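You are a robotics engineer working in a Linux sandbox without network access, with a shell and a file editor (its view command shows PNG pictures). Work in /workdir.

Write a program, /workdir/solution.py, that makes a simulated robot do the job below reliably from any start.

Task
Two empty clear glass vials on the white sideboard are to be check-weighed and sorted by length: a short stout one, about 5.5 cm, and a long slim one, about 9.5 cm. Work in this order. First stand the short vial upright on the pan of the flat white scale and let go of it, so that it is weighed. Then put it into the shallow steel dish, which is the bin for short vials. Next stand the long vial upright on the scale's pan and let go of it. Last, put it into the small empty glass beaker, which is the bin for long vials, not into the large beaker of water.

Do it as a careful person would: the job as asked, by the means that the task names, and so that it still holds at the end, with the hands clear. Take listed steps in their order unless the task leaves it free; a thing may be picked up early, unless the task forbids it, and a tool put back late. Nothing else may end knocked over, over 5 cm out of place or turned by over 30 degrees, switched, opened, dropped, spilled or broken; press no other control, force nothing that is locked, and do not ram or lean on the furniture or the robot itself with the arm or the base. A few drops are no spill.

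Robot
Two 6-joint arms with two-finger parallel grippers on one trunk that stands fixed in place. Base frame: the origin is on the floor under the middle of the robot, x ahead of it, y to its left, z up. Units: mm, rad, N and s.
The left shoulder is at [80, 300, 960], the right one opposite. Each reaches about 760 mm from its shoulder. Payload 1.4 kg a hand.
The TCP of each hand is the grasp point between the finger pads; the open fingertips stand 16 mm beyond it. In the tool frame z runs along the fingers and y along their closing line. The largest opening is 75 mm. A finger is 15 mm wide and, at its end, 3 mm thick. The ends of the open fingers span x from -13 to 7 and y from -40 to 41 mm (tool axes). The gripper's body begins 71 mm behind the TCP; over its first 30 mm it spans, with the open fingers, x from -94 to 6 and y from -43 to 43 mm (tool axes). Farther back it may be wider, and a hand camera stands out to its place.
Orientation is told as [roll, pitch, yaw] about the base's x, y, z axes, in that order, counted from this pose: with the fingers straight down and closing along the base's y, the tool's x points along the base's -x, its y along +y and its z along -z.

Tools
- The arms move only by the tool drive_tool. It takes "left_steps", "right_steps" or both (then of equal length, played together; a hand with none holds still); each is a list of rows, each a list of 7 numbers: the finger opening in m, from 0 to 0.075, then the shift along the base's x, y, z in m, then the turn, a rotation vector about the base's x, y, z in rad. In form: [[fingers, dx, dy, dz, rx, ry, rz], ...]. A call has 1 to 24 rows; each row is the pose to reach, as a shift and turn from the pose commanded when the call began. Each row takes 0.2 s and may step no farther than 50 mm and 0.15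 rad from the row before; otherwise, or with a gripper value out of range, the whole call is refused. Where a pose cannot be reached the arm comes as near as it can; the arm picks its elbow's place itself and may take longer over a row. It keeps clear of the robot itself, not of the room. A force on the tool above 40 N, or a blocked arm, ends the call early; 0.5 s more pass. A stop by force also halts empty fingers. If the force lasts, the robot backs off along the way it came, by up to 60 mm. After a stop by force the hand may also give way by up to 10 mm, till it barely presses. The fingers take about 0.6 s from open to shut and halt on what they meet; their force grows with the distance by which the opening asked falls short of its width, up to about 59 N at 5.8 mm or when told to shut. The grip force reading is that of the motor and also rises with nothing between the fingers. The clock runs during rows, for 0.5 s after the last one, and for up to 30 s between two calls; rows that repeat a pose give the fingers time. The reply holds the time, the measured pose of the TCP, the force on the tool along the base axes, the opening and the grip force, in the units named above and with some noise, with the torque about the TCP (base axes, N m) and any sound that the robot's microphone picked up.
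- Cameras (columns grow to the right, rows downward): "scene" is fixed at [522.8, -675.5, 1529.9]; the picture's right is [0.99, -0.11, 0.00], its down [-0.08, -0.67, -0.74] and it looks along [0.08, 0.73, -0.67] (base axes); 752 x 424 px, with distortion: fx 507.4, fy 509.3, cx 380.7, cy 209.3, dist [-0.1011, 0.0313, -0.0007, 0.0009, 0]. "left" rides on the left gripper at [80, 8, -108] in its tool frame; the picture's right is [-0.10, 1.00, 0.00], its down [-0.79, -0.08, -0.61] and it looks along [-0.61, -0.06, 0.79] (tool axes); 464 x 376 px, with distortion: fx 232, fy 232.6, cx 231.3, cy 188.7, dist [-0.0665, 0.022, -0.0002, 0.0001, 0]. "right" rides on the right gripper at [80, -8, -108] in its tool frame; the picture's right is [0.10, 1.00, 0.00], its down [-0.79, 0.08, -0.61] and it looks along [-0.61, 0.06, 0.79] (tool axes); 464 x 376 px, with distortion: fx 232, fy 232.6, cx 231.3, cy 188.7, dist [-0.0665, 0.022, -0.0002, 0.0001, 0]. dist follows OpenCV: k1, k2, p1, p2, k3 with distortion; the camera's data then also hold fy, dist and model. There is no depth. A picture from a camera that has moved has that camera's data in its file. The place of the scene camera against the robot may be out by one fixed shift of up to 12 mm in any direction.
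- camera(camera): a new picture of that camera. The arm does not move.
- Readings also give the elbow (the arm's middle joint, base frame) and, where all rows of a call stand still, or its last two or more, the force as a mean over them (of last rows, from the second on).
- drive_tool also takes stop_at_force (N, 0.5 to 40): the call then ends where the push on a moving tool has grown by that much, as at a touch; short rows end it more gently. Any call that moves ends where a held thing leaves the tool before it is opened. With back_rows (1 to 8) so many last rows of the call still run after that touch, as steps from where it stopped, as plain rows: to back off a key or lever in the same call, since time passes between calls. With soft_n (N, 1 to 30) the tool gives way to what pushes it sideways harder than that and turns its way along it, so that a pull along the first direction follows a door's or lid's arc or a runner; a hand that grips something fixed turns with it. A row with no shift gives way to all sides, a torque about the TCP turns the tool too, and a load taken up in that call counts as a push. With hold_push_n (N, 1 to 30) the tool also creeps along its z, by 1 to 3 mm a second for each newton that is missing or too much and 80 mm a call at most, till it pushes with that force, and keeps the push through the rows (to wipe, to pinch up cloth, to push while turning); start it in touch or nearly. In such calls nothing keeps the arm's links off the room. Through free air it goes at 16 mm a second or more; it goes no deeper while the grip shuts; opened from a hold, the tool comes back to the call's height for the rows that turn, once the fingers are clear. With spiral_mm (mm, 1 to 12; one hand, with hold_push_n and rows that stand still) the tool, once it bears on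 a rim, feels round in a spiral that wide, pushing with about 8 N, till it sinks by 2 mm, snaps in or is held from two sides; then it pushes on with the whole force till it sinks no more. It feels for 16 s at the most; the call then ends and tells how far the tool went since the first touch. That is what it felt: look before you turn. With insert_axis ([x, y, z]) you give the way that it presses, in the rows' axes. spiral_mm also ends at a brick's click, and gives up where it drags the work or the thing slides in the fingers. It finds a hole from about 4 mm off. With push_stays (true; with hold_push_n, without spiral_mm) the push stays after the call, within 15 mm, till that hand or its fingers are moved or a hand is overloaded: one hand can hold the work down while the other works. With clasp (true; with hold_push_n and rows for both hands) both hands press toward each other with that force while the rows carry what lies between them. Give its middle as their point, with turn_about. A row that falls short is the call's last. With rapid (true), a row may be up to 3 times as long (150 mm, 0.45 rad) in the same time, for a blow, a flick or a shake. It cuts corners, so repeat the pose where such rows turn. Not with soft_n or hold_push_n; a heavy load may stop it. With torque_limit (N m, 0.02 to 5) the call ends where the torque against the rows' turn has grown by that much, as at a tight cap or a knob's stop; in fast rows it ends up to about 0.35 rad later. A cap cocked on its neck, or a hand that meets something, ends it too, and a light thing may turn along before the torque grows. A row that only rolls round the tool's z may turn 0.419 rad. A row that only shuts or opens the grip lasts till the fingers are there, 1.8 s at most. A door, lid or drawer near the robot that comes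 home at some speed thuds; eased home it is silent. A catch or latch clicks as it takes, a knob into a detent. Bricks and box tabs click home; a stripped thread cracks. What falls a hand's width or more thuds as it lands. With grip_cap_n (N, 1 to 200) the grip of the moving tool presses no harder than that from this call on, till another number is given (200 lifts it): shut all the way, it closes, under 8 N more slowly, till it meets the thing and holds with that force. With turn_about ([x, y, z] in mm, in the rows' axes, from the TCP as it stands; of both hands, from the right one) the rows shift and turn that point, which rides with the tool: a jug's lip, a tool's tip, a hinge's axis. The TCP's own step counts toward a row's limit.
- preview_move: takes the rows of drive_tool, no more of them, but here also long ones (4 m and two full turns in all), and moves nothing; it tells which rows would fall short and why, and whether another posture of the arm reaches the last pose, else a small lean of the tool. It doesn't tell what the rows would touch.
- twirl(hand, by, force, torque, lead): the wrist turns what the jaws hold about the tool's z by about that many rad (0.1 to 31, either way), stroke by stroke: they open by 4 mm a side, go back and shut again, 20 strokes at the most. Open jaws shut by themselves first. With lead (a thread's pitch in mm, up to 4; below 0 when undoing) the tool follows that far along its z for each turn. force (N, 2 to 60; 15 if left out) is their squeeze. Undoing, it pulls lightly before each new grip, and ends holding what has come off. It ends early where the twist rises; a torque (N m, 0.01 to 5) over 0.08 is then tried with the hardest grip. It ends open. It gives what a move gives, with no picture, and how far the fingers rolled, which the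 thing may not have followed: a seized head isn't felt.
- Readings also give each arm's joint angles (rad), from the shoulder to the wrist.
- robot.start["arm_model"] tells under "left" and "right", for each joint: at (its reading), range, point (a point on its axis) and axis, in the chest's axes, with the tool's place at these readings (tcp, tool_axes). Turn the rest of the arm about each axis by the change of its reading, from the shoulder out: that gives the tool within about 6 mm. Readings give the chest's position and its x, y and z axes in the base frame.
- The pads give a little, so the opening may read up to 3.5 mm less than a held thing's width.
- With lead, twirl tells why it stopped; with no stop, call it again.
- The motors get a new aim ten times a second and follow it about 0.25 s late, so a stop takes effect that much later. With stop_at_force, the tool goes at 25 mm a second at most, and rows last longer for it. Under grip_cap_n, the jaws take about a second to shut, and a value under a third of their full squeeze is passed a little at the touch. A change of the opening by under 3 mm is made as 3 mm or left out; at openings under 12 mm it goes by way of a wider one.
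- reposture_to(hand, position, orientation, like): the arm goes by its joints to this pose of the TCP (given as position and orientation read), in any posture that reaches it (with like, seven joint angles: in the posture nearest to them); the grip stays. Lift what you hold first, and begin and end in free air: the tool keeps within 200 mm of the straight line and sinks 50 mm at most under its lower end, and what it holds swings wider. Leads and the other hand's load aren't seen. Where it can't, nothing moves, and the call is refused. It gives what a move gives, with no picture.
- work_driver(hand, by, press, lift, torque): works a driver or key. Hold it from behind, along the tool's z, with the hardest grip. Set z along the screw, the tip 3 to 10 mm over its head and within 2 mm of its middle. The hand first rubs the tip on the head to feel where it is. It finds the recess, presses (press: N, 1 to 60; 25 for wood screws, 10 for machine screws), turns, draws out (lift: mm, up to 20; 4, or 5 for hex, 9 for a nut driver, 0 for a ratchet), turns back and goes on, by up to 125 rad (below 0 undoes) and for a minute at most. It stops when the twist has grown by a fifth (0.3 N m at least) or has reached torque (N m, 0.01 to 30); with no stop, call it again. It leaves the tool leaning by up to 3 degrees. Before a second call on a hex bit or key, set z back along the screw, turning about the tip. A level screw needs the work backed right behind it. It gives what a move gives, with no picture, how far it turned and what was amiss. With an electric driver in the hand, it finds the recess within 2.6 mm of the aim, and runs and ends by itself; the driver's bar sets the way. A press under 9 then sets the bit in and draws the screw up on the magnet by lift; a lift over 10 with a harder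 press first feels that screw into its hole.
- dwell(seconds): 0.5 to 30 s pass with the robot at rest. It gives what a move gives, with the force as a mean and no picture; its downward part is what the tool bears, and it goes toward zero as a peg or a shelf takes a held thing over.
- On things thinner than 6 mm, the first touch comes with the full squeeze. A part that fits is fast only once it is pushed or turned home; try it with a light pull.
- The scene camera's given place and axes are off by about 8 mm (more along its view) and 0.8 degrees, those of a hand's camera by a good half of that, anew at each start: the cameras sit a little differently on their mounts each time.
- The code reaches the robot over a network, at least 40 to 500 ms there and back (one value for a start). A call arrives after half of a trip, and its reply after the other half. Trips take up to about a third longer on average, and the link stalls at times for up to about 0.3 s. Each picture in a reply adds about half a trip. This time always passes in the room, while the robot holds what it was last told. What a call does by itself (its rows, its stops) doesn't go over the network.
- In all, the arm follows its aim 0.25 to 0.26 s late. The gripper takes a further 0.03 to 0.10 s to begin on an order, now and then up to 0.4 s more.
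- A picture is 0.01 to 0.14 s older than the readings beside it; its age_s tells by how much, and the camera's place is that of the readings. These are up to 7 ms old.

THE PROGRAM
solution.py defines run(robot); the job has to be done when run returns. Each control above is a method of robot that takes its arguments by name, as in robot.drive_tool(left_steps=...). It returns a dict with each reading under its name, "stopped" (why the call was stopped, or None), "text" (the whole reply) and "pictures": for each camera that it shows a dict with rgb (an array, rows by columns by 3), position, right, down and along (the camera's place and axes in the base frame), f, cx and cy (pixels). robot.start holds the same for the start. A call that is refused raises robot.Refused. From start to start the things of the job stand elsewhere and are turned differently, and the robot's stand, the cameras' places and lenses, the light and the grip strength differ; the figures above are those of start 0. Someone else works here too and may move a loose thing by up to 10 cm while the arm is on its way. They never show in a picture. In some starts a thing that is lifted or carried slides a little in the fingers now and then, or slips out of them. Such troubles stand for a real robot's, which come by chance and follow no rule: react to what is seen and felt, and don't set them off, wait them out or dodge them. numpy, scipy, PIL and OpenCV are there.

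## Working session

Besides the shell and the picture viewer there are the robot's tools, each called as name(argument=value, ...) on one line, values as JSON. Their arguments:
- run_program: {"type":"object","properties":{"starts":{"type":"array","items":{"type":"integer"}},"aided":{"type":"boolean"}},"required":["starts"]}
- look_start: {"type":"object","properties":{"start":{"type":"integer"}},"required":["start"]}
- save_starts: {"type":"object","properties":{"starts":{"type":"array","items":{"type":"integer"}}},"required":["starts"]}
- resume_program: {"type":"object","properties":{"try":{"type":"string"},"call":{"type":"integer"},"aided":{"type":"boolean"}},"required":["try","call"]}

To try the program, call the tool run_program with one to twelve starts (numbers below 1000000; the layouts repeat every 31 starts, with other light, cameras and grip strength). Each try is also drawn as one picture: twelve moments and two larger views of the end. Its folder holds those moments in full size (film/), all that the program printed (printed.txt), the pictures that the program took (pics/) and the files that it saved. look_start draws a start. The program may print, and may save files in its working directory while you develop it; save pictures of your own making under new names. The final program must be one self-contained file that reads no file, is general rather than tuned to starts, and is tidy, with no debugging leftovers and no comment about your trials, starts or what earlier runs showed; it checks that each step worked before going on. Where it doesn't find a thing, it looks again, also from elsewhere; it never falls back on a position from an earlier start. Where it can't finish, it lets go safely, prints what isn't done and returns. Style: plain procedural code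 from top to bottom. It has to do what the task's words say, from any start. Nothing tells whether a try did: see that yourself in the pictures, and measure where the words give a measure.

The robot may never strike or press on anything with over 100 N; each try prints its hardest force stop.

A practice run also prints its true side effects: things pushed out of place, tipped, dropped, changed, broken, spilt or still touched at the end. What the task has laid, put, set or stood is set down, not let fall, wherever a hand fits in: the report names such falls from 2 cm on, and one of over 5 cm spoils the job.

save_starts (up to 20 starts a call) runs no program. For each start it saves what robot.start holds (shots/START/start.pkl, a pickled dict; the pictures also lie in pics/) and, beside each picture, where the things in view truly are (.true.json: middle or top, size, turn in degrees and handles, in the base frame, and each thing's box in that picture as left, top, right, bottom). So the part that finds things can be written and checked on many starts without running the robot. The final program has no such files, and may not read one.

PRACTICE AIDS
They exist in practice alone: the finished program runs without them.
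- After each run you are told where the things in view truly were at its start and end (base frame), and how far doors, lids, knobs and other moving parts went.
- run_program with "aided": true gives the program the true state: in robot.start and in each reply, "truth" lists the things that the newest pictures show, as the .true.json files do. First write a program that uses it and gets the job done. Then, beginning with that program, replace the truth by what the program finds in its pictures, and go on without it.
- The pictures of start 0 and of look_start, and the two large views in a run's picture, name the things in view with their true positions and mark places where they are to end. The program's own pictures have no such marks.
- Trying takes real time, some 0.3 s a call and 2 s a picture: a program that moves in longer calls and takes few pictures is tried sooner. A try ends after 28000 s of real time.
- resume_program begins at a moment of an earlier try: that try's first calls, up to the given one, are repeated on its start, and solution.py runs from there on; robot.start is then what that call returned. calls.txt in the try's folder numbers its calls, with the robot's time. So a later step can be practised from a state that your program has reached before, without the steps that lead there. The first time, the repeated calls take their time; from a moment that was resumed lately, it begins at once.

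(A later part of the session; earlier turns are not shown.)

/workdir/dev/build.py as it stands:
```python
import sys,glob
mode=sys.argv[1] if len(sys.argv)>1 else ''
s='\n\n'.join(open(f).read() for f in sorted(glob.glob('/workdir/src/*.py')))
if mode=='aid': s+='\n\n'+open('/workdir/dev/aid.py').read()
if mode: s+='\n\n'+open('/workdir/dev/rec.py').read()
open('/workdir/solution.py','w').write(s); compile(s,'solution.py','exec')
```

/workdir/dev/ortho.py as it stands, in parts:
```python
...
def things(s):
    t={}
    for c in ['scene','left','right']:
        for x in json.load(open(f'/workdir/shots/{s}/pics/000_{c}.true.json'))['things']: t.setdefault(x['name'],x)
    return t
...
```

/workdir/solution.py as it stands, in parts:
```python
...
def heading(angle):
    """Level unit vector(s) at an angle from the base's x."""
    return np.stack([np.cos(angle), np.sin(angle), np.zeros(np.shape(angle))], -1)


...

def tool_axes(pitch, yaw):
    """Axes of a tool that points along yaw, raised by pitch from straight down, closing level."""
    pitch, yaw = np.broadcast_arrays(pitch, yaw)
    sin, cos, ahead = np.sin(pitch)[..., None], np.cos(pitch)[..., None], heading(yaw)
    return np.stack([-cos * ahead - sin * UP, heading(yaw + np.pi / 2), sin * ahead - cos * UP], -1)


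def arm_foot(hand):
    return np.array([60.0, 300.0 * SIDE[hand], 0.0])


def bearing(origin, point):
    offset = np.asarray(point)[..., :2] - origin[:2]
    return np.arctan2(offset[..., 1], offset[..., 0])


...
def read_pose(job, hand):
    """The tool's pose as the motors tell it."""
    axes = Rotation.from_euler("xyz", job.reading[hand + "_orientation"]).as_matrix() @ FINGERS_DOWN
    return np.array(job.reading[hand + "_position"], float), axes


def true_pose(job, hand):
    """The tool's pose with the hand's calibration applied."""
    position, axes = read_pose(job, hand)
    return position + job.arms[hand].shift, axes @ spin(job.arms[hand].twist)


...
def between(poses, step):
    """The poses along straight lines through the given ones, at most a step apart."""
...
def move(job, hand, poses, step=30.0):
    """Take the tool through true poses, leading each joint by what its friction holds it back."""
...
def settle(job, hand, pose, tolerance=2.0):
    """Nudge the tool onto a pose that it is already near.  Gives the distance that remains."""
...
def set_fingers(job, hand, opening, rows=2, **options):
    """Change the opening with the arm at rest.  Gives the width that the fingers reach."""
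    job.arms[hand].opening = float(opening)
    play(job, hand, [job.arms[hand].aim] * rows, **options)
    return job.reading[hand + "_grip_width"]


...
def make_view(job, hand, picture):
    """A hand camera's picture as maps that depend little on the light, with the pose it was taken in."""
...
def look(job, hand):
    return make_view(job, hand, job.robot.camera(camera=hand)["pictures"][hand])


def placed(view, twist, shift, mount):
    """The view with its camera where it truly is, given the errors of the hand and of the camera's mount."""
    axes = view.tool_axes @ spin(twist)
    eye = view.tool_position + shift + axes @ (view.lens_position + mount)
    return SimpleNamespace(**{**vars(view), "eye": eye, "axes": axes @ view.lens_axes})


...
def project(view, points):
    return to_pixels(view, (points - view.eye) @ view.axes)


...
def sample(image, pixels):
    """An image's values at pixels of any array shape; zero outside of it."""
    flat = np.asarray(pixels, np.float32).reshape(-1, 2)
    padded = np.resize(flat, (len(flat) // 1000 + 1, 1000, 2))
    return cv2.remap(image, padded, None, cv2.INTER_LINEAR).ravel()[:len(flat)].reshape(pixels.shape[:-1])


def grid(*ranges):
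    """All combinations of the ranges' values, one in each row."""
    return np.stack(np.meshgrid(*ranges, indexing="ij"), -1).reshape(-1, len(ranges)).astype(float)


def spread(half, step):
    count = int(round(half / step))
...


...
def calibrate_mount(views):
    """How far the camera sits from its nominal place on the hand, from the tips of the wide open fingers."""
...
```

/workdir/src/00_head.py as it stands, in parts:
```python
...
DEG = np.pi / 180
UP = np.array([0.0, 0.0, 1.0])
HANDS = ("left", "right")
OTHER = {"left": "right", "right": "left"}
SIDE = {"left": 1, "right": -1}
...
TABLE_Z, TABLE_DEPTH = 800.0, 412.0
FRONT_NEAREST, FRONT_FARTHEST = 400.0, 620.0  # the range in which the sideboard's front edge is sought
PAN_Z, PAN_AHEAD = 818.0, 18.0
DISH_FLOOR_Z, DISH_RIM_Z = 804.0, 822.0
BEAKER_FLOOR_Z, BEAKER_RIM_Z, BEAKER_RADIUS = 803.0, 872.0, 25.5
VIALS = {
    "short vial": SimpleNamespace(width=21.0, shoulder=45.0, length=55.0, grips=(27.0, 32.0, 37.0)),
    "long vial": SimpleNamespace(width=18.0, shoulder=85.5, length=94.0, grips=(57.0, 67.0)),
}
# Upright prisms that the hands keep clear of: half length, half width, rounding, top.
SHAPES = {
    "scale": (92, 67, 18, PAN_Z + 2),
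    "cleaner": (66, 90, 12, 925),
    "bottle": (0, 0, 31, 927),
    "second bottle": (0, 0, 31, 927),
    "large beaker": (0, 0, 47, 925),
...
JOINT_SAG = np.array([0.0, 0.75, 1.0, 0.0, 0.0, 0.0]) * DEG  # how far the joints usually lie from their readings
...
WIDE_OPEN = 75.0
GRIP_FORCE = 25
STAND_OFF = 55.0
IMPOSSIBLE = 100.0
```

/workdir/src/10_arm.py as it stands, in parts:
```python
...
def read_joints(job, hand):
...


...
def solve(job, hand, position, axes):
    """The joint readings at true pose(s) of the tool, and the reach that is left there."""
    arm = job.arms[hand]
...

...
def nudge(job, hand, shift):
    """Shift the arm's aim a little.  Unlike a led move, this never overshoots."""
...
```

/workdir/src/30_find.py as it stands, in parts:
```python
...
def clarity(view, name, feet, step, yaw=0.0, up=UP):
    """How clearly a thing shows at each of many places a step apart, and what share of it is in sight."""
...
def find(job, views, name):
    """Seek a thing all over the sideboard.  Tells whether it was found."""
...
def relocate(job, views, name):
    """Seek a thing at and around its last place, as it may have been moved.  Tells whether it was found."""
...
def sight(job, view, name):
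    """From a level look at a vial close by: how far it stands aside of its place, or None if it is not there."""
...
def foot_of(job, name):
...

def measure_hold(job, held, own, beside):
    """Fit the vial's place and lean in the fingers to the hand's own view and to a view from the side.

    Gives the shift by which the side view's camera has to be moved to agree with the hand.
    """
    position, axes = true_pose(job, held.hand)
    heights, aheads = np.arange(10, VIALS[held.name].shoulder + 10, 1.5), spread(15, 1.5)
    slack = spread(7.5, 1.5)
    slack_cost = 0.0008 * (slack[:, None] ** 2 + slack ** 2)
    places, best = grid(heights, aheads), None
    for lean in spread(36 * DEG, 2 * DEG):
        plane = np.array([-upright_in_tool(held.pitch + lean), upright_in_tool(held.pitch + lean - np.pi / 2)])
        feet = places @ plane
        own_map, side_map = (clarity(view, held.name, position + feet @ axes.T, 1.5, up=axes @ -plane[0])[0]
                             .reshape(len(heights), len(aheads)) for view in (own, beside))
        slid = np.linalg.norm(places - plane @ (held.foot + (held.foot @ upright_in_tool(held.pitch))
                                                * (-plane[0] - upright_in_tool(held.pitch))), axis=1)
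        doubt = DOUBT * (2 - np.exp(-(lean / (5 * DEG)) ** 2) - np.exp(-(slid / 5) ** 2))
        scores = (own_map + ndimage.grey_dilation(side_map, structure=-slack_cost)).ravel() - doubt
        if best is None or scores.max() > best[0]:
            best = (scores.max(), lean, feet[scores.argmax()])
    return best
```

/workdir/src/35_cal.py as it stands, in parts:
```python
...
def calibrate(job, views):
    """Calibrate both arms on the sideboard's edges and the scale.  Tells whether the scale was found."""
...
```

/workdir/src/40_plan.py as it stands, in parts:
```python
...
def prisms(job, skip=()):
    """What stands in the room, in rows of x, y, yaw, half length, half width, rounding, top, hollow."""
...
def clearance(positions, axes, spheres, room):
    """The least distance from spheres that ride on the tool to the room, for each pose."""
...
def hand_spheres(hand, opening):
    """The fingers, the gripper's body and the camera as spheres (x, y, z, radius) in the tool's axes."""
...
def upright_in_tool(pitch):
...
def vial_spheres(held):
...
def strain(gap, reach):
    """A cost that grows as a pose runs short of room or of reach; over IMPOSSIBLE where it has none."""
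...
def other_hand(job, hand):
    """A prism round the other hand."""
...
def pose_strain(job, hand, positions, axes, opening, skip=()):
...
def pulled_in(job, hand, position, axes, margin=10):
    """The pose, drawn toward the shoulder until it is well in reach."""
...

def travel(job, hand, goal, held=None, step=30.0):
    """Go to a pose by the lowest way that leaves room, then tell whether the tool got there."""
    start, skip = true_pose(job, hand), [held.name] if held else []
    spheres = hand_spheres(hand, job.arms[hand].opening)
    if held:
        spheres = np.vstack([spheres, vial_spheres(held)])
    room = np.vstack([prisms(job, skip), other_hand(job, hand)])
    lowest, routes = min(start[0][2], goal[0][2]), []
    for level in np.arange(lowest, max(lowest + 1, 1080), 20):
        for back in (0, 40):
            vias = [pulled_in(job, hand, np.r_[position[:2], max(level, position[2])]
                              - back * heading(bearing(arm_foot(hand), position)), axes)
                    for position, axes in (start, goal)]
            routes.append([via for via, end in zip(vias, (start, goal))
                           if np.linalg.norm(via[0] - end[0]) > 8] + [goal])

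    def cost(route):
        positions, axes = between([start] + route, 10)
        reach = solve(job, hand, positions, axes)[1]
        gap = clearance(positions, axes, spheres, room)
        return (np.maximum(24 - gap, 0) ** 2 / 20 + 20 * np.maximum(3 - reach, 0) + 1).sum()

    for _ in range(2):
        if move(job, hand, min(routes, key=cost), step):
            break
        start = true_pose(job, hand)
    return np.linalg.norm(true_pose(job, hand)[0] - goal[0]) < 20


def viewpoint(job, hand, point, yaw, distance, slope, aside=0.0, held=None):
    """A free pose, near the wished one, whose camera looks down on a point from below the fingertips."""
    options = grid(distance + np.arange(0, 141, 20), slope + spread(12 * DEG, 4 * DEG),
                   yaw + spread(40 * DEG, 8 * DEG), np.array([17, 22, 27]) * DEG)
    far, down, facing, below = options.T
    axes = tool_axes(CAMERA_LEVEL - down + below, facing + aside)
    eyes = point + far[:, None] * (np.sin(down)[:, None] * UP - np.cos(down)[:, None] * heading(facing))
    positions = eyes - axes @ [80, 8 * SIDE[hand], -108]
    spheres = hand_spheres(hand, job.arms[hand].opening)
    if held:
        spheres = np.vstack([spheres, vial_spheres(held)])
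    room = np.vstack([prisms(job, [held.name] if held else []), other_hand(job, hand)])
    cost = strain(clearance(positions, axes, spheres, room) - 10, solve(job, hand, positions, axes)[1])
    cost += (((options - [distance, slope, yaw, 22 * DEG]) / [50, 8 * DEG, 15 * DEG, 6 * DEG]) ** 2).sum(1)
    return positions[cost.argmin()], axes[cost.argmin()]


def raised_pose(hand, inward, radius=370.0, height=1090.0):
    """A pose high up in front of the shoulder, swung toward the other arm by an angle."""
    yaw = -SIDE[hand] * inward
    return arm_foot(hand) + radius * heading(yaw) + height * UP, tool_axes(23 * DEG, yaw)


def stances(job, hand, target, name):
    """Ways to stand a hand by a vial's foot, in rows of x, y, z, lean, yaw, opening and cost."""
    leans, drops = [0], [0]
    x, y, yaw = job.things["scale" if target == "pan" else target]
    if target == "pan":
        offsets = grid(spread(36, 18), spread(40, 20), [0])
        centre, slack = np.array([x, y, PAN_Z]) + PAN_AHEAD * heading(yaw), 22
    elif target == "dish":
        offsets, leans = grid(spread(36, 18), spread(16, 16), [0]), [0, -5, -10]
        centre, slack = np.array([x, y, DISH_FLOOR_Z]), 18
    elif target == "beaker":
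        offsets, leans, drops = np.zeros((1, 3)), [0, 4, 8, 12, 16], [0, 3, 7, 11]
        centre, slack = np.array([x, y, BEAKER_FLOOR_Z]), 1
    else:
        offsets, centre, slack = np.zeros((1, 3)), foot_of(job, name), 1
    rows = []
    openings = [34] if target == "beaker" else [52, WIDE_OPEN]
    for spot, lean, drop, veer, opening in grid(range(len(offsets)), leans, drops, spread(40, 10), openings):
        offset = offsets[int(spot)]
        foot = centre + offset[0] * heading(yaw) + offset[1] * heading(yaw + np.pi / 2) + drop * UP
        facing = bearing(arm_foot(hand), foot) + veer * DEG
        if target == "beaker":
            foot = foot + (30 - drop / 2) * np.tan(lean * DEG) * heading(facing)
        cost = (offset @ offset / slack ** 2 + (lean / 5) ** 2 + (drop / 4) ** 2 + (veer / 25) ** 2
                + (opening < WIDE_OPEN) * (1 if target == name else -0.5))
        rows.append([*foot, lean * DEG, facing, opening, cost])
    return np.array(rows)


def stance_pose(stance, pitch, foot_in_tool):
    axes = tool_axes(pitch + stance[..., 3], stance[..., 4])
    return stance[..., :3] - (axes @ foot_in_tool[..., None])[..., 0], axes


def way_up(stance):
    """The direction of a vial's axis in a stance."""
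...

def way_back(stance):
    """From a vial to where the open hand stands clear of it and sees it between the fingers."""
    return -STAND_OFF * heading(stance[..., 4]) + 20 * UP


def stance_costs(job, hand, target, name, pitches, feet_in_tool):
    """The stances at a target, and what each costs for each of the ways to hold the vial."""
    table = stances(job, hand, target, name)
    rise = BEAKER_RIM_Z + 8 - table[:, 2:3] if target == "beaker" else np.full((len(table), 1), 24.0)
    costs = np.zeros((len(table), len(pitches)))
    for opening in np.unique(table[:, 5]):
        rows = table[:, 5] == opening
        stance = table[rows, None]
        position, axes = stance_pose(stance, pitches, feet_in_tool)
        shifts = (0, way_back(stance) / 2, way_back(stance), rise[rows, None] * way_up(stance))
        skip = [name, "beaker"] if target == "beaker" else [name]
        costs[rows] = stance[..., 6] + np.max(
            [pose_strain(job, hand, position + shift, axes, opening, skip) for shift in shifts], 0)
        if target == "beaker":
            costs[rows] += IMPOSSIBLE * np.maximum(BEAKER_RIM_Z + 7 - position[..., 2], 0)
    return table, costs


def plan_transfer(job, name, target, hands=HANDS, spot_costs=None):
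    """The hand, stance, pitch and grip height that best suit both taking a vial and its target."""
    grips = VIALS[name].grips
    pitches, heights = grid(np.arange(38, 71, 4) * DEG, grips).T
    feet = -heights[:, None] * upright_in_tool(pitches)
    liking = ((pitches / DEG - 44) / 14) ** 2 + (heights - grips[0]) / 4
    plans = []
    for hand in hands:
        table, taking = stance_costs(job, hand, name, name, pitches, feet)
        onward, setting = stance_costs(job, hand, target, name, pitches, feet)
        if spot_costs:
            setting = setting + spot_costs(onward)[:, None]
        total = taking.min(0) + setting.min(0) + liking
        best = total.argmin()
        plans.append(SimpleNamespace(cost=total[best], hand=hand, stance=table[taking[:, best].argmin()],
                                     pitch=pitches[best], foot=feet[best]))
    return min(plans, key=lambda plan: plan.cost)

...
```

```bash
cd /workdir && python3 - <<'E'
p='src/30_find.py'; s=open(p).read()
a=s.index('def measure_hold')
s=s[:a]+'''def tool_plane(pitch):
    """The directions ahead and up, in the axes of a tool that is raised by a pitch."""
    return upright_in_tool(pitch - np.pi / 2), upright_in_tool(pitch)


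def measure_lean(job, held, view):
    """From a view from the side: the pitch at which the held vial is upright, and how far ahead of the TCP it is.

    The vial's edges all run along its axis, so they add up best when the picture is averaged that way.
    """
    position, axes = true_pose(job, held.hand)
    heights = np.arange(held.foot @ upright_in_tool(held.pitch) + 1, -4)
    leans, aheads, strengths = spread(40 * DEG, DEG), spread(33, 0.6), []
    for lean in leans:
        plane = np.array(tool_plane(held.pitch + lean)) @ axes.T
        pixels = project(view, position + grid(aheads, heights) @ plane).reshape(len(aheads), len(heights), 2)
        light, free = sample(view.light, pixels), sample(view.free, pixels) > 0.99
        seen = free[2:] & free[:-2]
        edges = (np.tanh((light[2:] - light[:-2]) / 0.1) * seen).sum(1) ** 2 / (seen.sum(1) + 4)
        strengths.append(ndimage.uniform_filter1d(edges, 2 * int(VIALS[held.name].width) + 3))
    belief = (0.6 + 0.4 * np.exp(-(leans[:, None] / (8 * DEG)) ** 2)) * (abs(aheads[1:-1]) < 18)
    scores = np.array(strengths) * belief
    if scores.max() < 1:
        return held.pitch, held.foot @ tool_plane(held.pitch)[0]
    row, column = np.unravel_index(scores.argmax(), scores.shape)
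    pitch = held.pitch + leans[row]
    ahead, up = np.array(tool_plane(pitch)) @ axes.T
    choices = aheads[column + 1] + spread(9, 0.75)
    clear, _ = clarity(view, held.name, position + np.outer(choices, ahead) + heights[0] * up, 1, up=up)
    return pitch, choices[clear.argmax()]


def measure_grip(job, held, view):
    """From the hand's own view: how far below the TCP the held vial's foot is, along the vial's axis."""
    position, axes = true_pose(job, held.hand)
    up = upright_in_tool(held.pitch)
    drops = np.arange(-9, 30, 1.0)
    clear, _ = clarity(view, held.name, position + (held.foot - np.outer(drops, up)) @ axes.T, 1, up=axes @ up)
    return drops[(clear + 0.03 * np.exp(-(drops / 4) ** 2)).argmax()] - held.foot @ up
'''
open(p,'w').write(s)

p='src/00_head.py'; s=open(p).read()
s=s.replace('length=55.0, grips','length=55.0, tipping=21 * DEG, grips').replace('length=94.0, grips','length=94.0, tipping=10.5 * DEG, grips')
s=s.replace('''STAND_OFF = 55.0
''','''STAND_OFF = 55.0
LIFT = 26.0  # how far a carried vial's foot stays above what it is taken from or brought to
''')
s=s.replace('''# Upright prisms''','''STEPS = (("short vial", "scale"), ("short vial", "dish"), ("long vial", "scale"), ("long vial", "beaker"))
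# Upright prisms''')
open(p,'w').write(s)

p='src/40_plan.py'; s=open(p).read()
a=s.index('def travel'); b=s.index('def viewpoint')
s=s[:a]+'''def moving_spheres(job, hand):
    arm = job.arms[hand]
    spheres = hand_spheres(hand, arm.held.width if arm.held else arm.opening)
    return np.vstack([spheres, vial_spheres(arm.held)]) if arm.held else spheres


def lost_hold(job, hand):
    """Whether a vial that the hand should hold has left its fingers."""
    held = job.arms[hand].held
    return bool(held) and job.reading[hand + "_grip_width"] < VIALS[held.name].width - 5


def travel(job, hand, goal, step=40.0):
    """Go to a pose by the lowest way that leaves room, then tell whether the tool got there."""
    start, spheres = true_pose(job, hand), moving_spheres(job, hand)
    room = np.vstack([prisms(job), other_hand(job, hand)])
    lowest, routes = min(start[0][2], goal[0][2]), []
    for level in np.arange(lowest, max(lowest + 1, 1080), 20):
        for back in (0, 40):
            vias = [pulled_in(job, hand, np.r_[position[:2], max(level, position[2])]
                              - back * heading(bearing(arm_foot(hand), position)), axes)
                    for position, axes in (start, goal)]
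            routes.append([via for via, end in zip(vias, (start, goal))
                           if np.linalg.norm(via[0] - end[0]) > 8] + [goal])

    def cost(route):
        positions, axes = between([start] + route, 10)
        reach = solve(job, hand, positions, axes)[1]
        gap = clearance(positions, axes, spheres, room)
        return (np.maximum(24 - gap, 0) ** 2 / 20 + 20 * np.maximum(3 - reach, 0) + 1).sum()

    for _ in range(3):
        if move(job, hand, min(routes, key=cost), step) or lost_hold(job, hand):
            break
        start = true_pose(job, hand)
    return np.linalg.norm(true_pose(job, hand)[0] - goal[0]) < 25 and not lost_hold(job, hand)


'''+s[b:]
s=s.replace("def viewpoint(job, hand, point, yaw, distance, slope, aside=0.0, held=None):","def viewpoint(job, hand, point, yaw, distance, slope):")
s=s.replace("facing + aside)","facing)")
s=s.replace('''    spheres = hand_spheres(hand, job.arms[hand].opening)
    if held:
        spheres = np.vstack([spheres, vial_spheres(held)])
    room = np.vstack([prisms(job, [held.name] if held else []), other_hand(job, hand)])
    cost = strain(clearance(positions, axes, spheres, room) - 10, solve(job, hand, positions, axes)[1])
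''','''    gaps = clearance(positions, axes, moving_spheres(job, hand), np.vstack([prisms(job), other_hand(job, hand)]))
    cost = strain(gaps - 10, solve(job, hand, positions, axes)[1])
''')
s=s.replace('''def raised_pose(hand, inward, radius=370.0, height=1090.0):''','''def raised_pose(hand, inward, radius, height, pitch):''').replace("tool_axes(23 * DEG, yaw)","tool_axes(pitch, yaw)")
a=s.index('def stances'); b=s.index('def stance_pose')
s=s[:a]+'''def stances(job, hand, target, name):
    """Ways to stand a hand by a vial's foot at a target, in rows of x, y, z, lean, yaw, opening and cost."""
    x, y, yaw = job.things[target]
    offsets, slack, leans, drops, openings = np.zeros((1, 2)), 1, [0], [0], [52, WIDE_OPEN]
    if target == "scale":
        centre, offsets, slack = np.r_[x, y, PAN_Z] + PAN_AHEAD * heading(yaw), grid(spread(36, 18), spread(40, 20)), 22
        leans = np.array([0, -0.25, -0.5]) * VIALS[name].tipping
    elif target == "dish":
        centre, offsets, slack = np.r_[x, y, DISH_FLOOR_Z], grid(spread(36, 18), spread(16, 16)), 18
        leans = np.array([0, -5, -10]) * DEG
    elif target == "beaker":
        centre, leans, drops, openings = np.r_[x, y, BEAKER_FLOOR_Z], np.arange(-8, 17, 4) * DEG, range(0, 16, 3), [34]
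    else:
        centre = foot_of(job, name)
    rows = []
    for spot, lean, drop, veer, opening in grid(range(len(offsets)), leans, drops, spread(40 * DEG, 10 * DEG), openings):
        offset = offsets[int(spot)]
        foot = centre + offset[0] * heading(yaw) + offset[1] * heading(yaw + np.pi / 2) + drop * UP
        facing = bearing(arm_foot(hand), foot) + veer
        if target == "beaker":
            foot = foot + (30 - drop / 2) * np.tan(lean) * heading(facing)
        cost = (offset @ offset / slack ** 2 + (lean / ((2 if target == "scale" else 5) * DEG)) ** 2 + (drop / 5) ** 2
                + (veer / (25 * DEG)) ** 2 + (opening < WIDE_OPEN) * (1 if target == name else -0.5))
        rows.append([*foot, lean, facing, opening, cost])
    return np.array(rows)


'''+s[b:]
a=s.index('def way_back')
s=s[:a]+'''def way_back(stance):
    """From a vial to where the open hand stands clear of it and sees it between the fingers."""
    return -STAND_OFF * heading(stance[..., 4]) + LIFT * UP


def way_out(stance, target):
    """From a stance to where the vial hangs clear above its target."""
    rise = LIFT + (BEAKER_RIM_Z - stance[..., 2:3] if target == "beaker" else 0)
    return rise * way_up(stance)


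def stance_costs(job, hand, target, name, pitches, feet_in_tool):
    """The stances at a target, and what each costs for each of the ways to hold the vial."""
    table = stances(job, hand, target, name)
    costs = np.zeros((len(table), len(pitches)))
    for opening in np.unique(table[:, 5]):
        rows = table[:, 5] == opening
        stance = table[rows, None]
        position, axes = stance_pose(stance, pitches, feet_in_tool)
        shifts, skip = [0, way_out(stance, target)], [name, "beaker"]
        if target != "beaker":
            shifts, skip = shifts + [way_back(stance) / 2, way_back(stance)], [name]
        costs[rows] = stance[..., 6] + np.max(
            [pose_strain(job, hand, position + shift, axes, opening, skip) for shift in shifts], 0)
        if target == "beaker":
            costs[rows] += IMPOSSIBLE * np.maximum(BEAKER_RIM_Z + 9.5 - position[..., 2], 0)
    return table, costs


def holds(name):
    """The ways to hold a vial: the tool's pitches, the vial's foot in the tool's axes and how ill each is liked."""
    grips = VIALS[name].grips
    pitches, heights = grid(np.arange(38, 71, 4) * DEG, grips).T
    liking = ((pitches / DEG - 44) / 14) ** 2 + (heights - grips[0]) / 4
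    return pitches, -heights[:, None] * upright_in_tool(pitches), liking


def onward_costs(job, name, target):
    """A function that tells, for stances at a target, how hard it is to go on from there to the vial's bin."""
    if target != "scale":
        return lambda table: np.zeros(len(table))
    pitches, feet, _ = holds(name)
    costs = {}
    for hand in HANDS:
        table, taking = stance_costs(job, hand, target, name, pitches, feet)
        total = (taking + stance_costs(job, hand, dict(STEPS)[name], name, pitches, feet)[1].min(0)).min(1)
        for stance, cost in zip(table, total):
            costs[tuple(stance[:2])] = min(cost, costs.get(tuple(stance[:2]), np.inf))
    spots, values = np.array(list(costs)), np.array(list(costs.values()))
    return lambda table: values[np.linalg.norm(table[:, None, :2] - spots, axis=2).argmin(1)]


def plan_transfer(job, name, target, hands, onward):
    """The hand, stance, pitch and grip height that best suit both taking a vial and its target."""
    pitches, feet, liking = holds(name)
    plans = []
    for hand in hands:
        table, taking = stance_costs(job, hand, name, name, pitches, feet)
        there, setting = stance_costs(job, hand, target, name, pitches, feet)
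        total = taking.min(0) + (setting + onward(there)[:, None]).min(0) + liking
        best = total.argmin()
        plans.append(SimpleNamespace(cost=total[best], name=name, hand=hand, pitch=pitches[best], foot=feet[best],
                                     stance=table[taking[:, best].argmin()]))
    return min(plans, key=lambda plan: plan.cost)


def plan_setting(job, held, target, onward):
    """The best stance at a target for a vial as it sits in the fingers, and its cost."""
    table, costs = stance_costs(job, held.hand, target, held.name, np.array([held.pitch]), held.foot[None])
    best = (costs[:, 0] + np.minimum(onward(table), 30)).argmin()
    return table[best], costs[best, 0]
'''
open(p,'w').write(s)
E
cat > src/50_job.py <<'E'
# ---------------------------------------------------------------- looking round

def park(job, hand):
    goal = raised_pose(hand, -10 * DEG, 340, 1020, 23 * DEG)
    if np.linalg.norm(true_pose(job, hand)[0] - goal[0]) > 25:
        travel(job, hand, goal)


def survey(job, hand, turn=0):
    """Views of the sideboard from high up, the first one with the fingers wide open."""
    views = []
    for opening, inward, radius, height, pitch in ((WIDE_OPEN, 4, 370, 1090, 23), (3, 30, 370, 1090, 23),
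                                                   (3, 16, 420, 1040, 12)):
        job.arms[hand].opening = opening
        travel(job, hand, raised_pose(hand, (inward + turn) * DEG, radius, height, pitch * DEG))
        views.append(look(job, hand))
    park(job, hand)
    return views


def take_stock(job):
    """Calibrate the arms and find the things on the sideboard.  Gives the names of those that are missing."""
    first = {hand: make_view(job, hand, job.robot.start["pictures"][hand]) for hand in HANDS}
    for hand in HANDS:
        move(job, hand, [(true_pose(job, hand)[0] + [-20, 0, 70], tool_axes(0.1, 0.0))], 40)
        park(job, hand)
    views = []
    for turn in (0, 9, -9):
        for hand in HANDS:
            views += survey(job, hand, turn)
            job.arms[hand].mount = calibrate_mount([first[hand], views[-3]])
        job.things = {}
        if calibrate(job, views):
            views = [placed(view, view.arm.offsets) for view in views]
            for name in list(SHAPES)[1:]:
                find(job, views, name)
        missing = {name for step in STEPS for name in step} - job.things.keys()
        if not missing:
            break
    return missing


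def look_down_on(job, hand, name, yaw):
    """A view of a thing from close by and above, taken along a yaw."""
    x, y, turn = job.things[name]
    if name in VIALS:
        point, distance = foot_of(job, name) + VIALS[name].length / 2 * UP, 220
    else:
        point, distance = np.r_[x, y, (TABLE_Z + SHAPES[name][3]) / 2] - 50 * (name == "scale") * heading(turn), 240
    travel(job, hand, viewpoint(job, hand, point, yaw, distance, 42 * DEG))
    return look(job, hand)


def spot(job, hand, name):
    """Fix a thing's place from close by; if it is gone, look from elsewhere.  Tells whether it was found."""
    for attempt, veer in enumerate(np.array([0, 20, -20, 0, 20]) * DEG):
        last = job.things[name]
        if relocate(job, [look_down_on(job, hand, name, bearing(arm_foot(hand), last) + veer)], name):
            if np.linalg.norm((job.things[name] - last)[:2]) < 20:
                return True
        elif attempt % 2:
            park(job, hand)
            views = [view for each in HANDS if not job.arms[each].held for view in survey(job, each, 4 * attempt)]
            find(job, views, name)
    return False


# ---------------------------------------------------------------- taking a vial

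def back_off(job, hand, stance):
    """Open the fingers, first only a little, then take the hand up and back."""
    arm = job.arms[hand]
    arm.held = None
    set_fingers(job, hand, min(stance[5], max(job.reading[hand + "_grip_width"], 20) + 10))
    arm.opening = stance[5]
    position, axes = true_pose(job, hand)
    rise = (LIFT if stance[5] > 40 else 42) * UP
    move(job, hand, [(position + rise, axes), (position + rise - STAND_OFF * heading(stance[4]), axes)], 15)


def take(job, plan):
    """Close the fingers round a vial and lift it.  Gives how it is held, or None if that did not work."""
    hand, name, stance, arm = plan.hand, plan.name, plan.stance, job.arms[plan.hand]
    arm.opening = stance[5]
    position, axes = stance_pose(stance, plan.pitch, plan.foot)
    if not travel(job, hand, (position + way_back(stance), axes), 30):
        return None
    for between_fingers in (False, True):
        if between_fingers:
            move(job, hand, [(position, axes)], 15)
            settle(job, hand, position)
        aside = sight(job, look(job, hand), name)
        if aside is None:
            if between_fingers:
                back_off(job, hand, stance)
            return None
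        position, job.things[name] = position + aside, job.things[name] + aside
    if np.linalg.norm(settle(job, hand, position, 2.0)) > 9:
        back_off(job, hand, stance)
        return None
    foot = foot_of(job, name)
    width = set_fingers(job, hand, 0, 3, grip_cap_n=GRIP_FORCE)
    if job.reading["stopped"] or not VIALS[name].width - 1.6 < width < 1.5 * VIALS[name].width:
        back_off(job, hand, stance)
        return None
    position, axes = true_pose(job, hand)
    arm.held = SimpleNamespace(name=name, hand=hand, width=width, pitch=np.arctan2(-axes[2, 0], -axes[2, 2]),
                               foot=(foot - position) @ axes * [1, 0, 1])
    del job.things[name]
    move(job, hand, [(position + LIFT * UP, axes)], 12)
    return arm.held


# ---------------------------------------------------------------- setting a vial down

def held_foot(job, held):
    position, axes = true_pose(job, held.hand)
    return position + axes @ held.foot


def update_hold(job, held, beside=None):
    """Measure how the vial sits in the fingers now.  Tells whether it has slid by enough to matter."""
    pitch, foot = held.pitch, held.foot
    up = upright_in_tool(pitch)
    held.foot = foot - (measure_grip(job, held, look(job, held.hand)) + foot @ up) * up
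    if beside:
        grip = -held.foot @ up
        held.pitch, ahead = measure_lean(job, held, beside)
        held.foot = np.array([ahead, -grip]) @ tool_plane(held.pitch)
    return abs(held.pitch - pitch) > 0.3 * VIALS[held.name].tipping or np.linalg.norm(held.foot - foot) > 10


def target_moved(job, hand, view, target):
    """Check a target's place in a view from the side, which is exact only across its line of sight."""
    last = job.things[target]
    found = relocate(job, [view], target)
    shift = (job.things[target] - last) * [1, 1, 0]
    if found and np.linalg.norm(shift) < 25:
        across = heading(bearing(view.eye, last) + np.pi / 2)
        job.things[target] = last + (shift @ across) * across
        return False
    job.things[target] = job.things[target] if found else last
    spot(job, hand, target)
    return np.linalg.norm((job.things[target] - last)[:2]) > 15


def hover(job, held, target, onward):
    """Bring the vial above its target while the other hand watches from the side.  Gives the stance there."""
    hand, watcher = held.hand, OTHER[held.hand]
    job.arms[watcher].opening = 3
    for _ in range(5):
        stance, cost = plan_setting(job, held, target, onward)
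        if cost > IMPOSSIBLE and target != "scale":
            return None
        position, axes = stance_pose(stance, held.pitch, held.foot)
        if not travel(job, hand, (position + way_out(stance, target), axes), 20):
            return None
        point = (held_foot(job, held) + stance[:3]) / 2 + 15 * UP
        travel(job, watcher, viewpoint(job, watcher, point, stance[4] + SIDE[hand] * 80 * DEG, 220, 24 * DEG))
        beside = look(job, watcher)
        if lost_hold(job, hand):
            return None
        slid, last = update_hold(job, held, beside), job.things[target]
        if target != "scale" and target_moved(job, watcher, beside, target):
            park(job, watcher)
        elif not slid:
            return stance + np.r_[(job.things[target] - last)[:2], np.zeros(5)]
    return None


def feel_down(job, hand, position, axes):
    """Lower the tool to a pose and on in small steps, until the vial bears on what is under it."""
    move(job, hand, [(position + 8 * UP, axes)], 10)
    heights = [true_pose(job, hand)[0][2]]
    while len(heights) < 14 and not lost_hold(job, hand):
        nudge(job, hand, -3 * UP)
        heights.append(true_pose(job, hand)[0][2])
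        steps = 2 if heights[-1] < position[2] + 4 else 4
        if len(heights) > steps and heights[-1 - steps] - heights[-1] < 0.8 * steps:
            return True
    return False


def lower_into_beaker(job, hand, stance, position, axes):
    """Take the vial's foot through the beaker's mouth and on down.  Tells whether nothing was in its way."""
    at_rim = position + (BEAKER_RIM_Z - stance[2]) / way_up(stance)[2] * way_up(stance)
    for goal in (at_rim + 9 * way_up(stance), at_rim - 16 * way_up(stance), position + 4 * UP):
        move(job, hand, [(goal, axes)], 10)
        if lost_hold(job, hand) or settle(job, hand, goal)[2] < -7:
            return False
    settle(job, hand, position)
    return True


def set_down(job, held, target, onward):
    """Set the held vial down at a target and let go of it.  Tells whether that was done."""
    hand = held.hand
    for attempts_left in (2, 1, 0):
        stance = hover(job, held, target, onward)
        if stance is None:
            return False
        position, axes = stance_pose(stance, held.pitch, held.foot)
        if target == "beaker":
            down = lower_into_beaker(job, hand, stance, position, axes)
        else:
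            down = feel_down(job, hand, position, axes)
        if lost_hold(job, hand):
            return False
        if down and target == "scale" and attempts_left:
            lean = measure_lean(job, held, look(job, OTHER[hand]))[0] - held.pitch
            down = abs(stance[3] - lean) < 0.6 * VIALS[held.name].tipping
        if down:
            job.things[held.name] = held_foot(job, held) * [1, 1, 0]
            back_off(job, hand, stance)
            return True
        move(job, hand, [(position + way_out(stance, target), axes)], 12)
    return False


def let_go(job, held):
    """Open the hand where it is, and note where the vial has to be sought."""
    job.things[held.name] = held_foot(job, held) * [1, 1, 0]
    axes = true_pose(job, held.hand)[1]
    back_off(job, held.hand, np.r_[np.zeros(4), np.arctan2(-axes[0, 1], axes[1, 1]), 40])


# ---------------------------------------------------------------- the job

def is_at(job, hand, name, target):
    """Look whether a vial stands on the scale, or is in its bin."""
    if target == "scale":
        job.robot.dwell(seconds=1.5)
        return sight(job, look(job, hand), name) is not None
    view = look_down_on(job, hand, target, bearing(arm_foot(hand), job.things[target]))
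    return relocate(job, [view], target)


def transfer(job, name, target):
    """Take a vial to a target and check that it is there; try again where that fails."""
    onward = onward_costs(job, name, target)
    for _ in range(6):
        hand = plan_transfer(job, name, target, HANDS, onward).hand
        park(job, OTHER[hand])
        job.arms[hand].opening = 3
        if not spot(job, hand, target) or not spot(job, hand, name):
            return False
        plan = plan_transfer(job, name, target, [hand], onward)
        held = take(job, plan) if plan.cost < IMPOSSIBLE else None
        if not held:
            continue
        if not lost_hold(job, hand):
            update_hold(job, held)
            if set_down(job, held, target, onward):
                if is_at(job, hand, name, target):
                    return True
                continue
        if lost_hold(job, hand) or not set_down(job, held, "scale", onward):
            let_go(job, held)
    return False


def run(robot):
    job = SimpleNamespace(robot=robot, reading=robot.start, arms={}, things={}, front=FRONT_NEAREST)
    for hand in HANDS:
        job.arms[hand] = SimpleNamespace(hand=hand, first_joints=read_joints(job, hand), offsets=JOINT_SAG,
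                                         mount=np.zeros(3), aim=read_pose(job, hand), way=np.zeros(6),
                                         opening=WIDE_OPEN, held=None)
    missing = take_stock(job)
    steps = list(STEPS)
    while steps and not missing and transfer(job, *steps[0]):
        steps.pop(0)
    for hand in HANDS:
        park(job, hand)
    if missing:
        print("Not found:", ", ".join(sorted(missing)))
    for name, target in steps:
        print(f"Not done: {name} to the {target}")
    if not steps:
        print("Done: both vials are weighed and sorted.")
E
cat > dev/rec.py <<'E'
import pickle as _pk, sys as _sys, time as _time, traceback as _tb
_run = run
_LOG = []
def _snap(j): return _pk.loads(_pk.dumps({k: v for k, v in vars(j).items() if k in ('arms', 'things', 'front')})) if j else None
class _Rec:
    def __init__(s, robot):
        s.r = robot; s.start = robot.start; s.Refused = robot.Refused; s.job = None
    def __getattr__(s, name):
        def call(**kw):
            f = _sys._getframe(1); st = []
            while f and f.f_code.co_name != 'run':
                if 'job' in f.f_locals: s.job = f.f_locals['job']
                if f.f_code.co_name != '_w': st.append('%s:%d' % (f.f_code.co_name, f.f_lineno))
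                f = f.f_back
            out = getattr(s.r, name)(**kw)
            _LOG.append(dict(name=name, kw=kw, out=dict(out), stack=st[::-1], job=_snap(s.job)))
            return out
        return call
def _fmt(x):
    if isinstance(x, (np.ndarray, float, np.floating)): return str(np.round(np.float64(x), 2 if np.size(x) == 1 else 1))
    if isinstance(x, tuple): return '(' + ' '.join(_fmt(y) for y in x) + ')'
    if isinstance(x, SimpleNamespace): return '{' + ' '.join('%s=%s' % (k, _fmt(v)) for k, v in vars(x).items() if k in ('cost', 'hand', 'pitch', 'foot', 'width', 'stance')) + '}'
    return str(x)
def _wrap(n):
    fn = globals()[n]
    def _w(job, *a, **k):
        t = _time.process_time(); r = fn(job, *a, **k)
        _LOG.append(dict(name='note', fn=n, args=[x for x in a if isinstance(x, str)], result=_pk.loads(_pk.dumps(r)), job=_snap(job), caller=_sys._getframe(1).f_code.co_name,
                         text='%s %s -> %s %s' % (n, ' '.join(x for x in a if isinstance(x, str)), _fmt(r), '' if _time.process_time() - t < 2 else '%.0fs' % (_time.process_time() - t))))
        return r
    globals()[n] = _w
for _n in 'calibrate search find relocate spot sight take plan_transfer plan_setting measure_lean measure_grip update_hold target_moved hover feel_down lower_into_beaker settle set_down let_go is_at transfer travel'.split() + globals().get('_EXTRA', []):
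    if _n in globals(): _wrap(_n)
def run(robot):
    np.set_printoptions(suppress=True, linewidth=200)
    try: _run(_Rec(robot))
    finally: _pk.dump(dict(start=dict(robot.start), log=_LOG), open('log.pkl', 'wb'))
E
python3 dev/build.py dbg && python3 -m pyflakes solution.py 2>&1 | head; df -h /workdir | tail -1; du -sh runs
```

```text
python3.13: No module named pyflakes
/dev/vda        252G  2.4G   79G   3% /
653M	runs
```

run_program(starts=[0], aided=true)

```text
start 0: the program ran to its end; ended at 244 s after 133 calls; force stops 0; side effects: none; picture: runs/008_start0/film.png
truly, at the start (base frame, mm): short glass vial middle [497.0, 131.0, 827.0], turned -144.0 degrees; kitchen scale pan top [648.0, -120.0, 818.0], turned -90.0 degrees; return dish top [620.0, 125.0, 804.0], turned -173.0 degrees; slim glass vial middle [538.0, -237.0, 847.0], turned -39.0 degrees; small beaker middle [790.0, -280.0, 836.0], turned -175.0 degrees; cleaner start button middle [577.0, 350.0, 839.0], slid to -0.0 (shut 0.0, open 2.0); kitchen scale tare button middle [544.0, -175.0, 819.0], slid to -0.0 (shut 0.0, open 2.0); cleaner lid middle [646.0, 350.0, 918.0], turned to -0.0 degrees (shut 0.0, open 105.0); ultrasonic cleaner middle [650.0, 350.0, 857.0], turned -90.0 degrees; steel dish middle [620.0, 125.0, 811.0], turned -173.0 degrees; kitchen scale middle [630.0, -120.0, 809.0], turned -90.0 degrees; citrus stock bottle middle [680.0, -440.0, 862.0], turned -90.0 degrees; stock bottle cap middle [680.0, -440.0, 918.0], turned -90.0 degrees; large beaker middle [600.0, 540.0, 862.0], turned -90.0 degrees; amber stock bottle middle [680.0, -540.0, 862.0], turned -90.0 degrees; stock bottle cap middle [680.0, -540.0, 918.0], turned -90.0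 degrees
truly, at the end (base frame, mm): short glass vial middle [604.0, 106.0, 831.0], turned -132.0 degrees; kitchen scale pan top [648.0, -120.0, 818.0], turned -90.0 degrees; return dish top [620.0, 125.0, 804.0], turned -173.0 degrees; slim glass vial middle [795.0, -287.0, 850.0], turned -36.0 degrees; small beaker middle [790.0, -280.0, 836.0], turned -175.0 degrees; cleaner lid middle [646.0, 350.0, 918.0], turned to -0.0 degrees (shut 0.0, open 105.0); kitchen scale tare button middle [544.0, -175.0, 819.0], slid to -0.0 (shut 0.0, open 2.0); ultrasonic cleaner middle [650.0, 350.0, 857.0], turned -90.0 degrees; stock bottle cap middle [680.0, -440.0, 918.0], turned -90.0 degrees; large beaker middle [600.0, 540.0, 862.0], turned -90.0 degrees; citrus stock bottle middle [680.0, -440.0, 862.0], turned -90.0 degrees; stock bottle cap middle [680.0, -540.0, 918.0], turned -90.0 degrees; amber stock bottle middle [680.0, -540.0, 862.0], turned -90.0 degrees; steel dish middle [620.0, 125.0, 811.0], turned -173.0 degrees; kitchen scale middle [630.0, -120.0, 809.0], turned -90.0 degrees
truly, parts that move: cleaner start button slides from 0 (shut) to 2 (open) mm: -0 at the start, -0 to -0 on the way, -0 at the end; kitchen scale tare button slides from 0 (shut) to 2 (open) mm: -0 at the start, -0 to -0 on the way, -0 at the end; cleaner lid turns from 0 (shut) to 105 (open) degrees: -0 at the start, -0 to -0 on the way, -0 at the end; top sideboard drawer slides from 0 (shut) to 308 (open) mm: 0 at the start, 0 to 0 on the way, 0 at the end
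Done: both vials are weighed and sorted.
```

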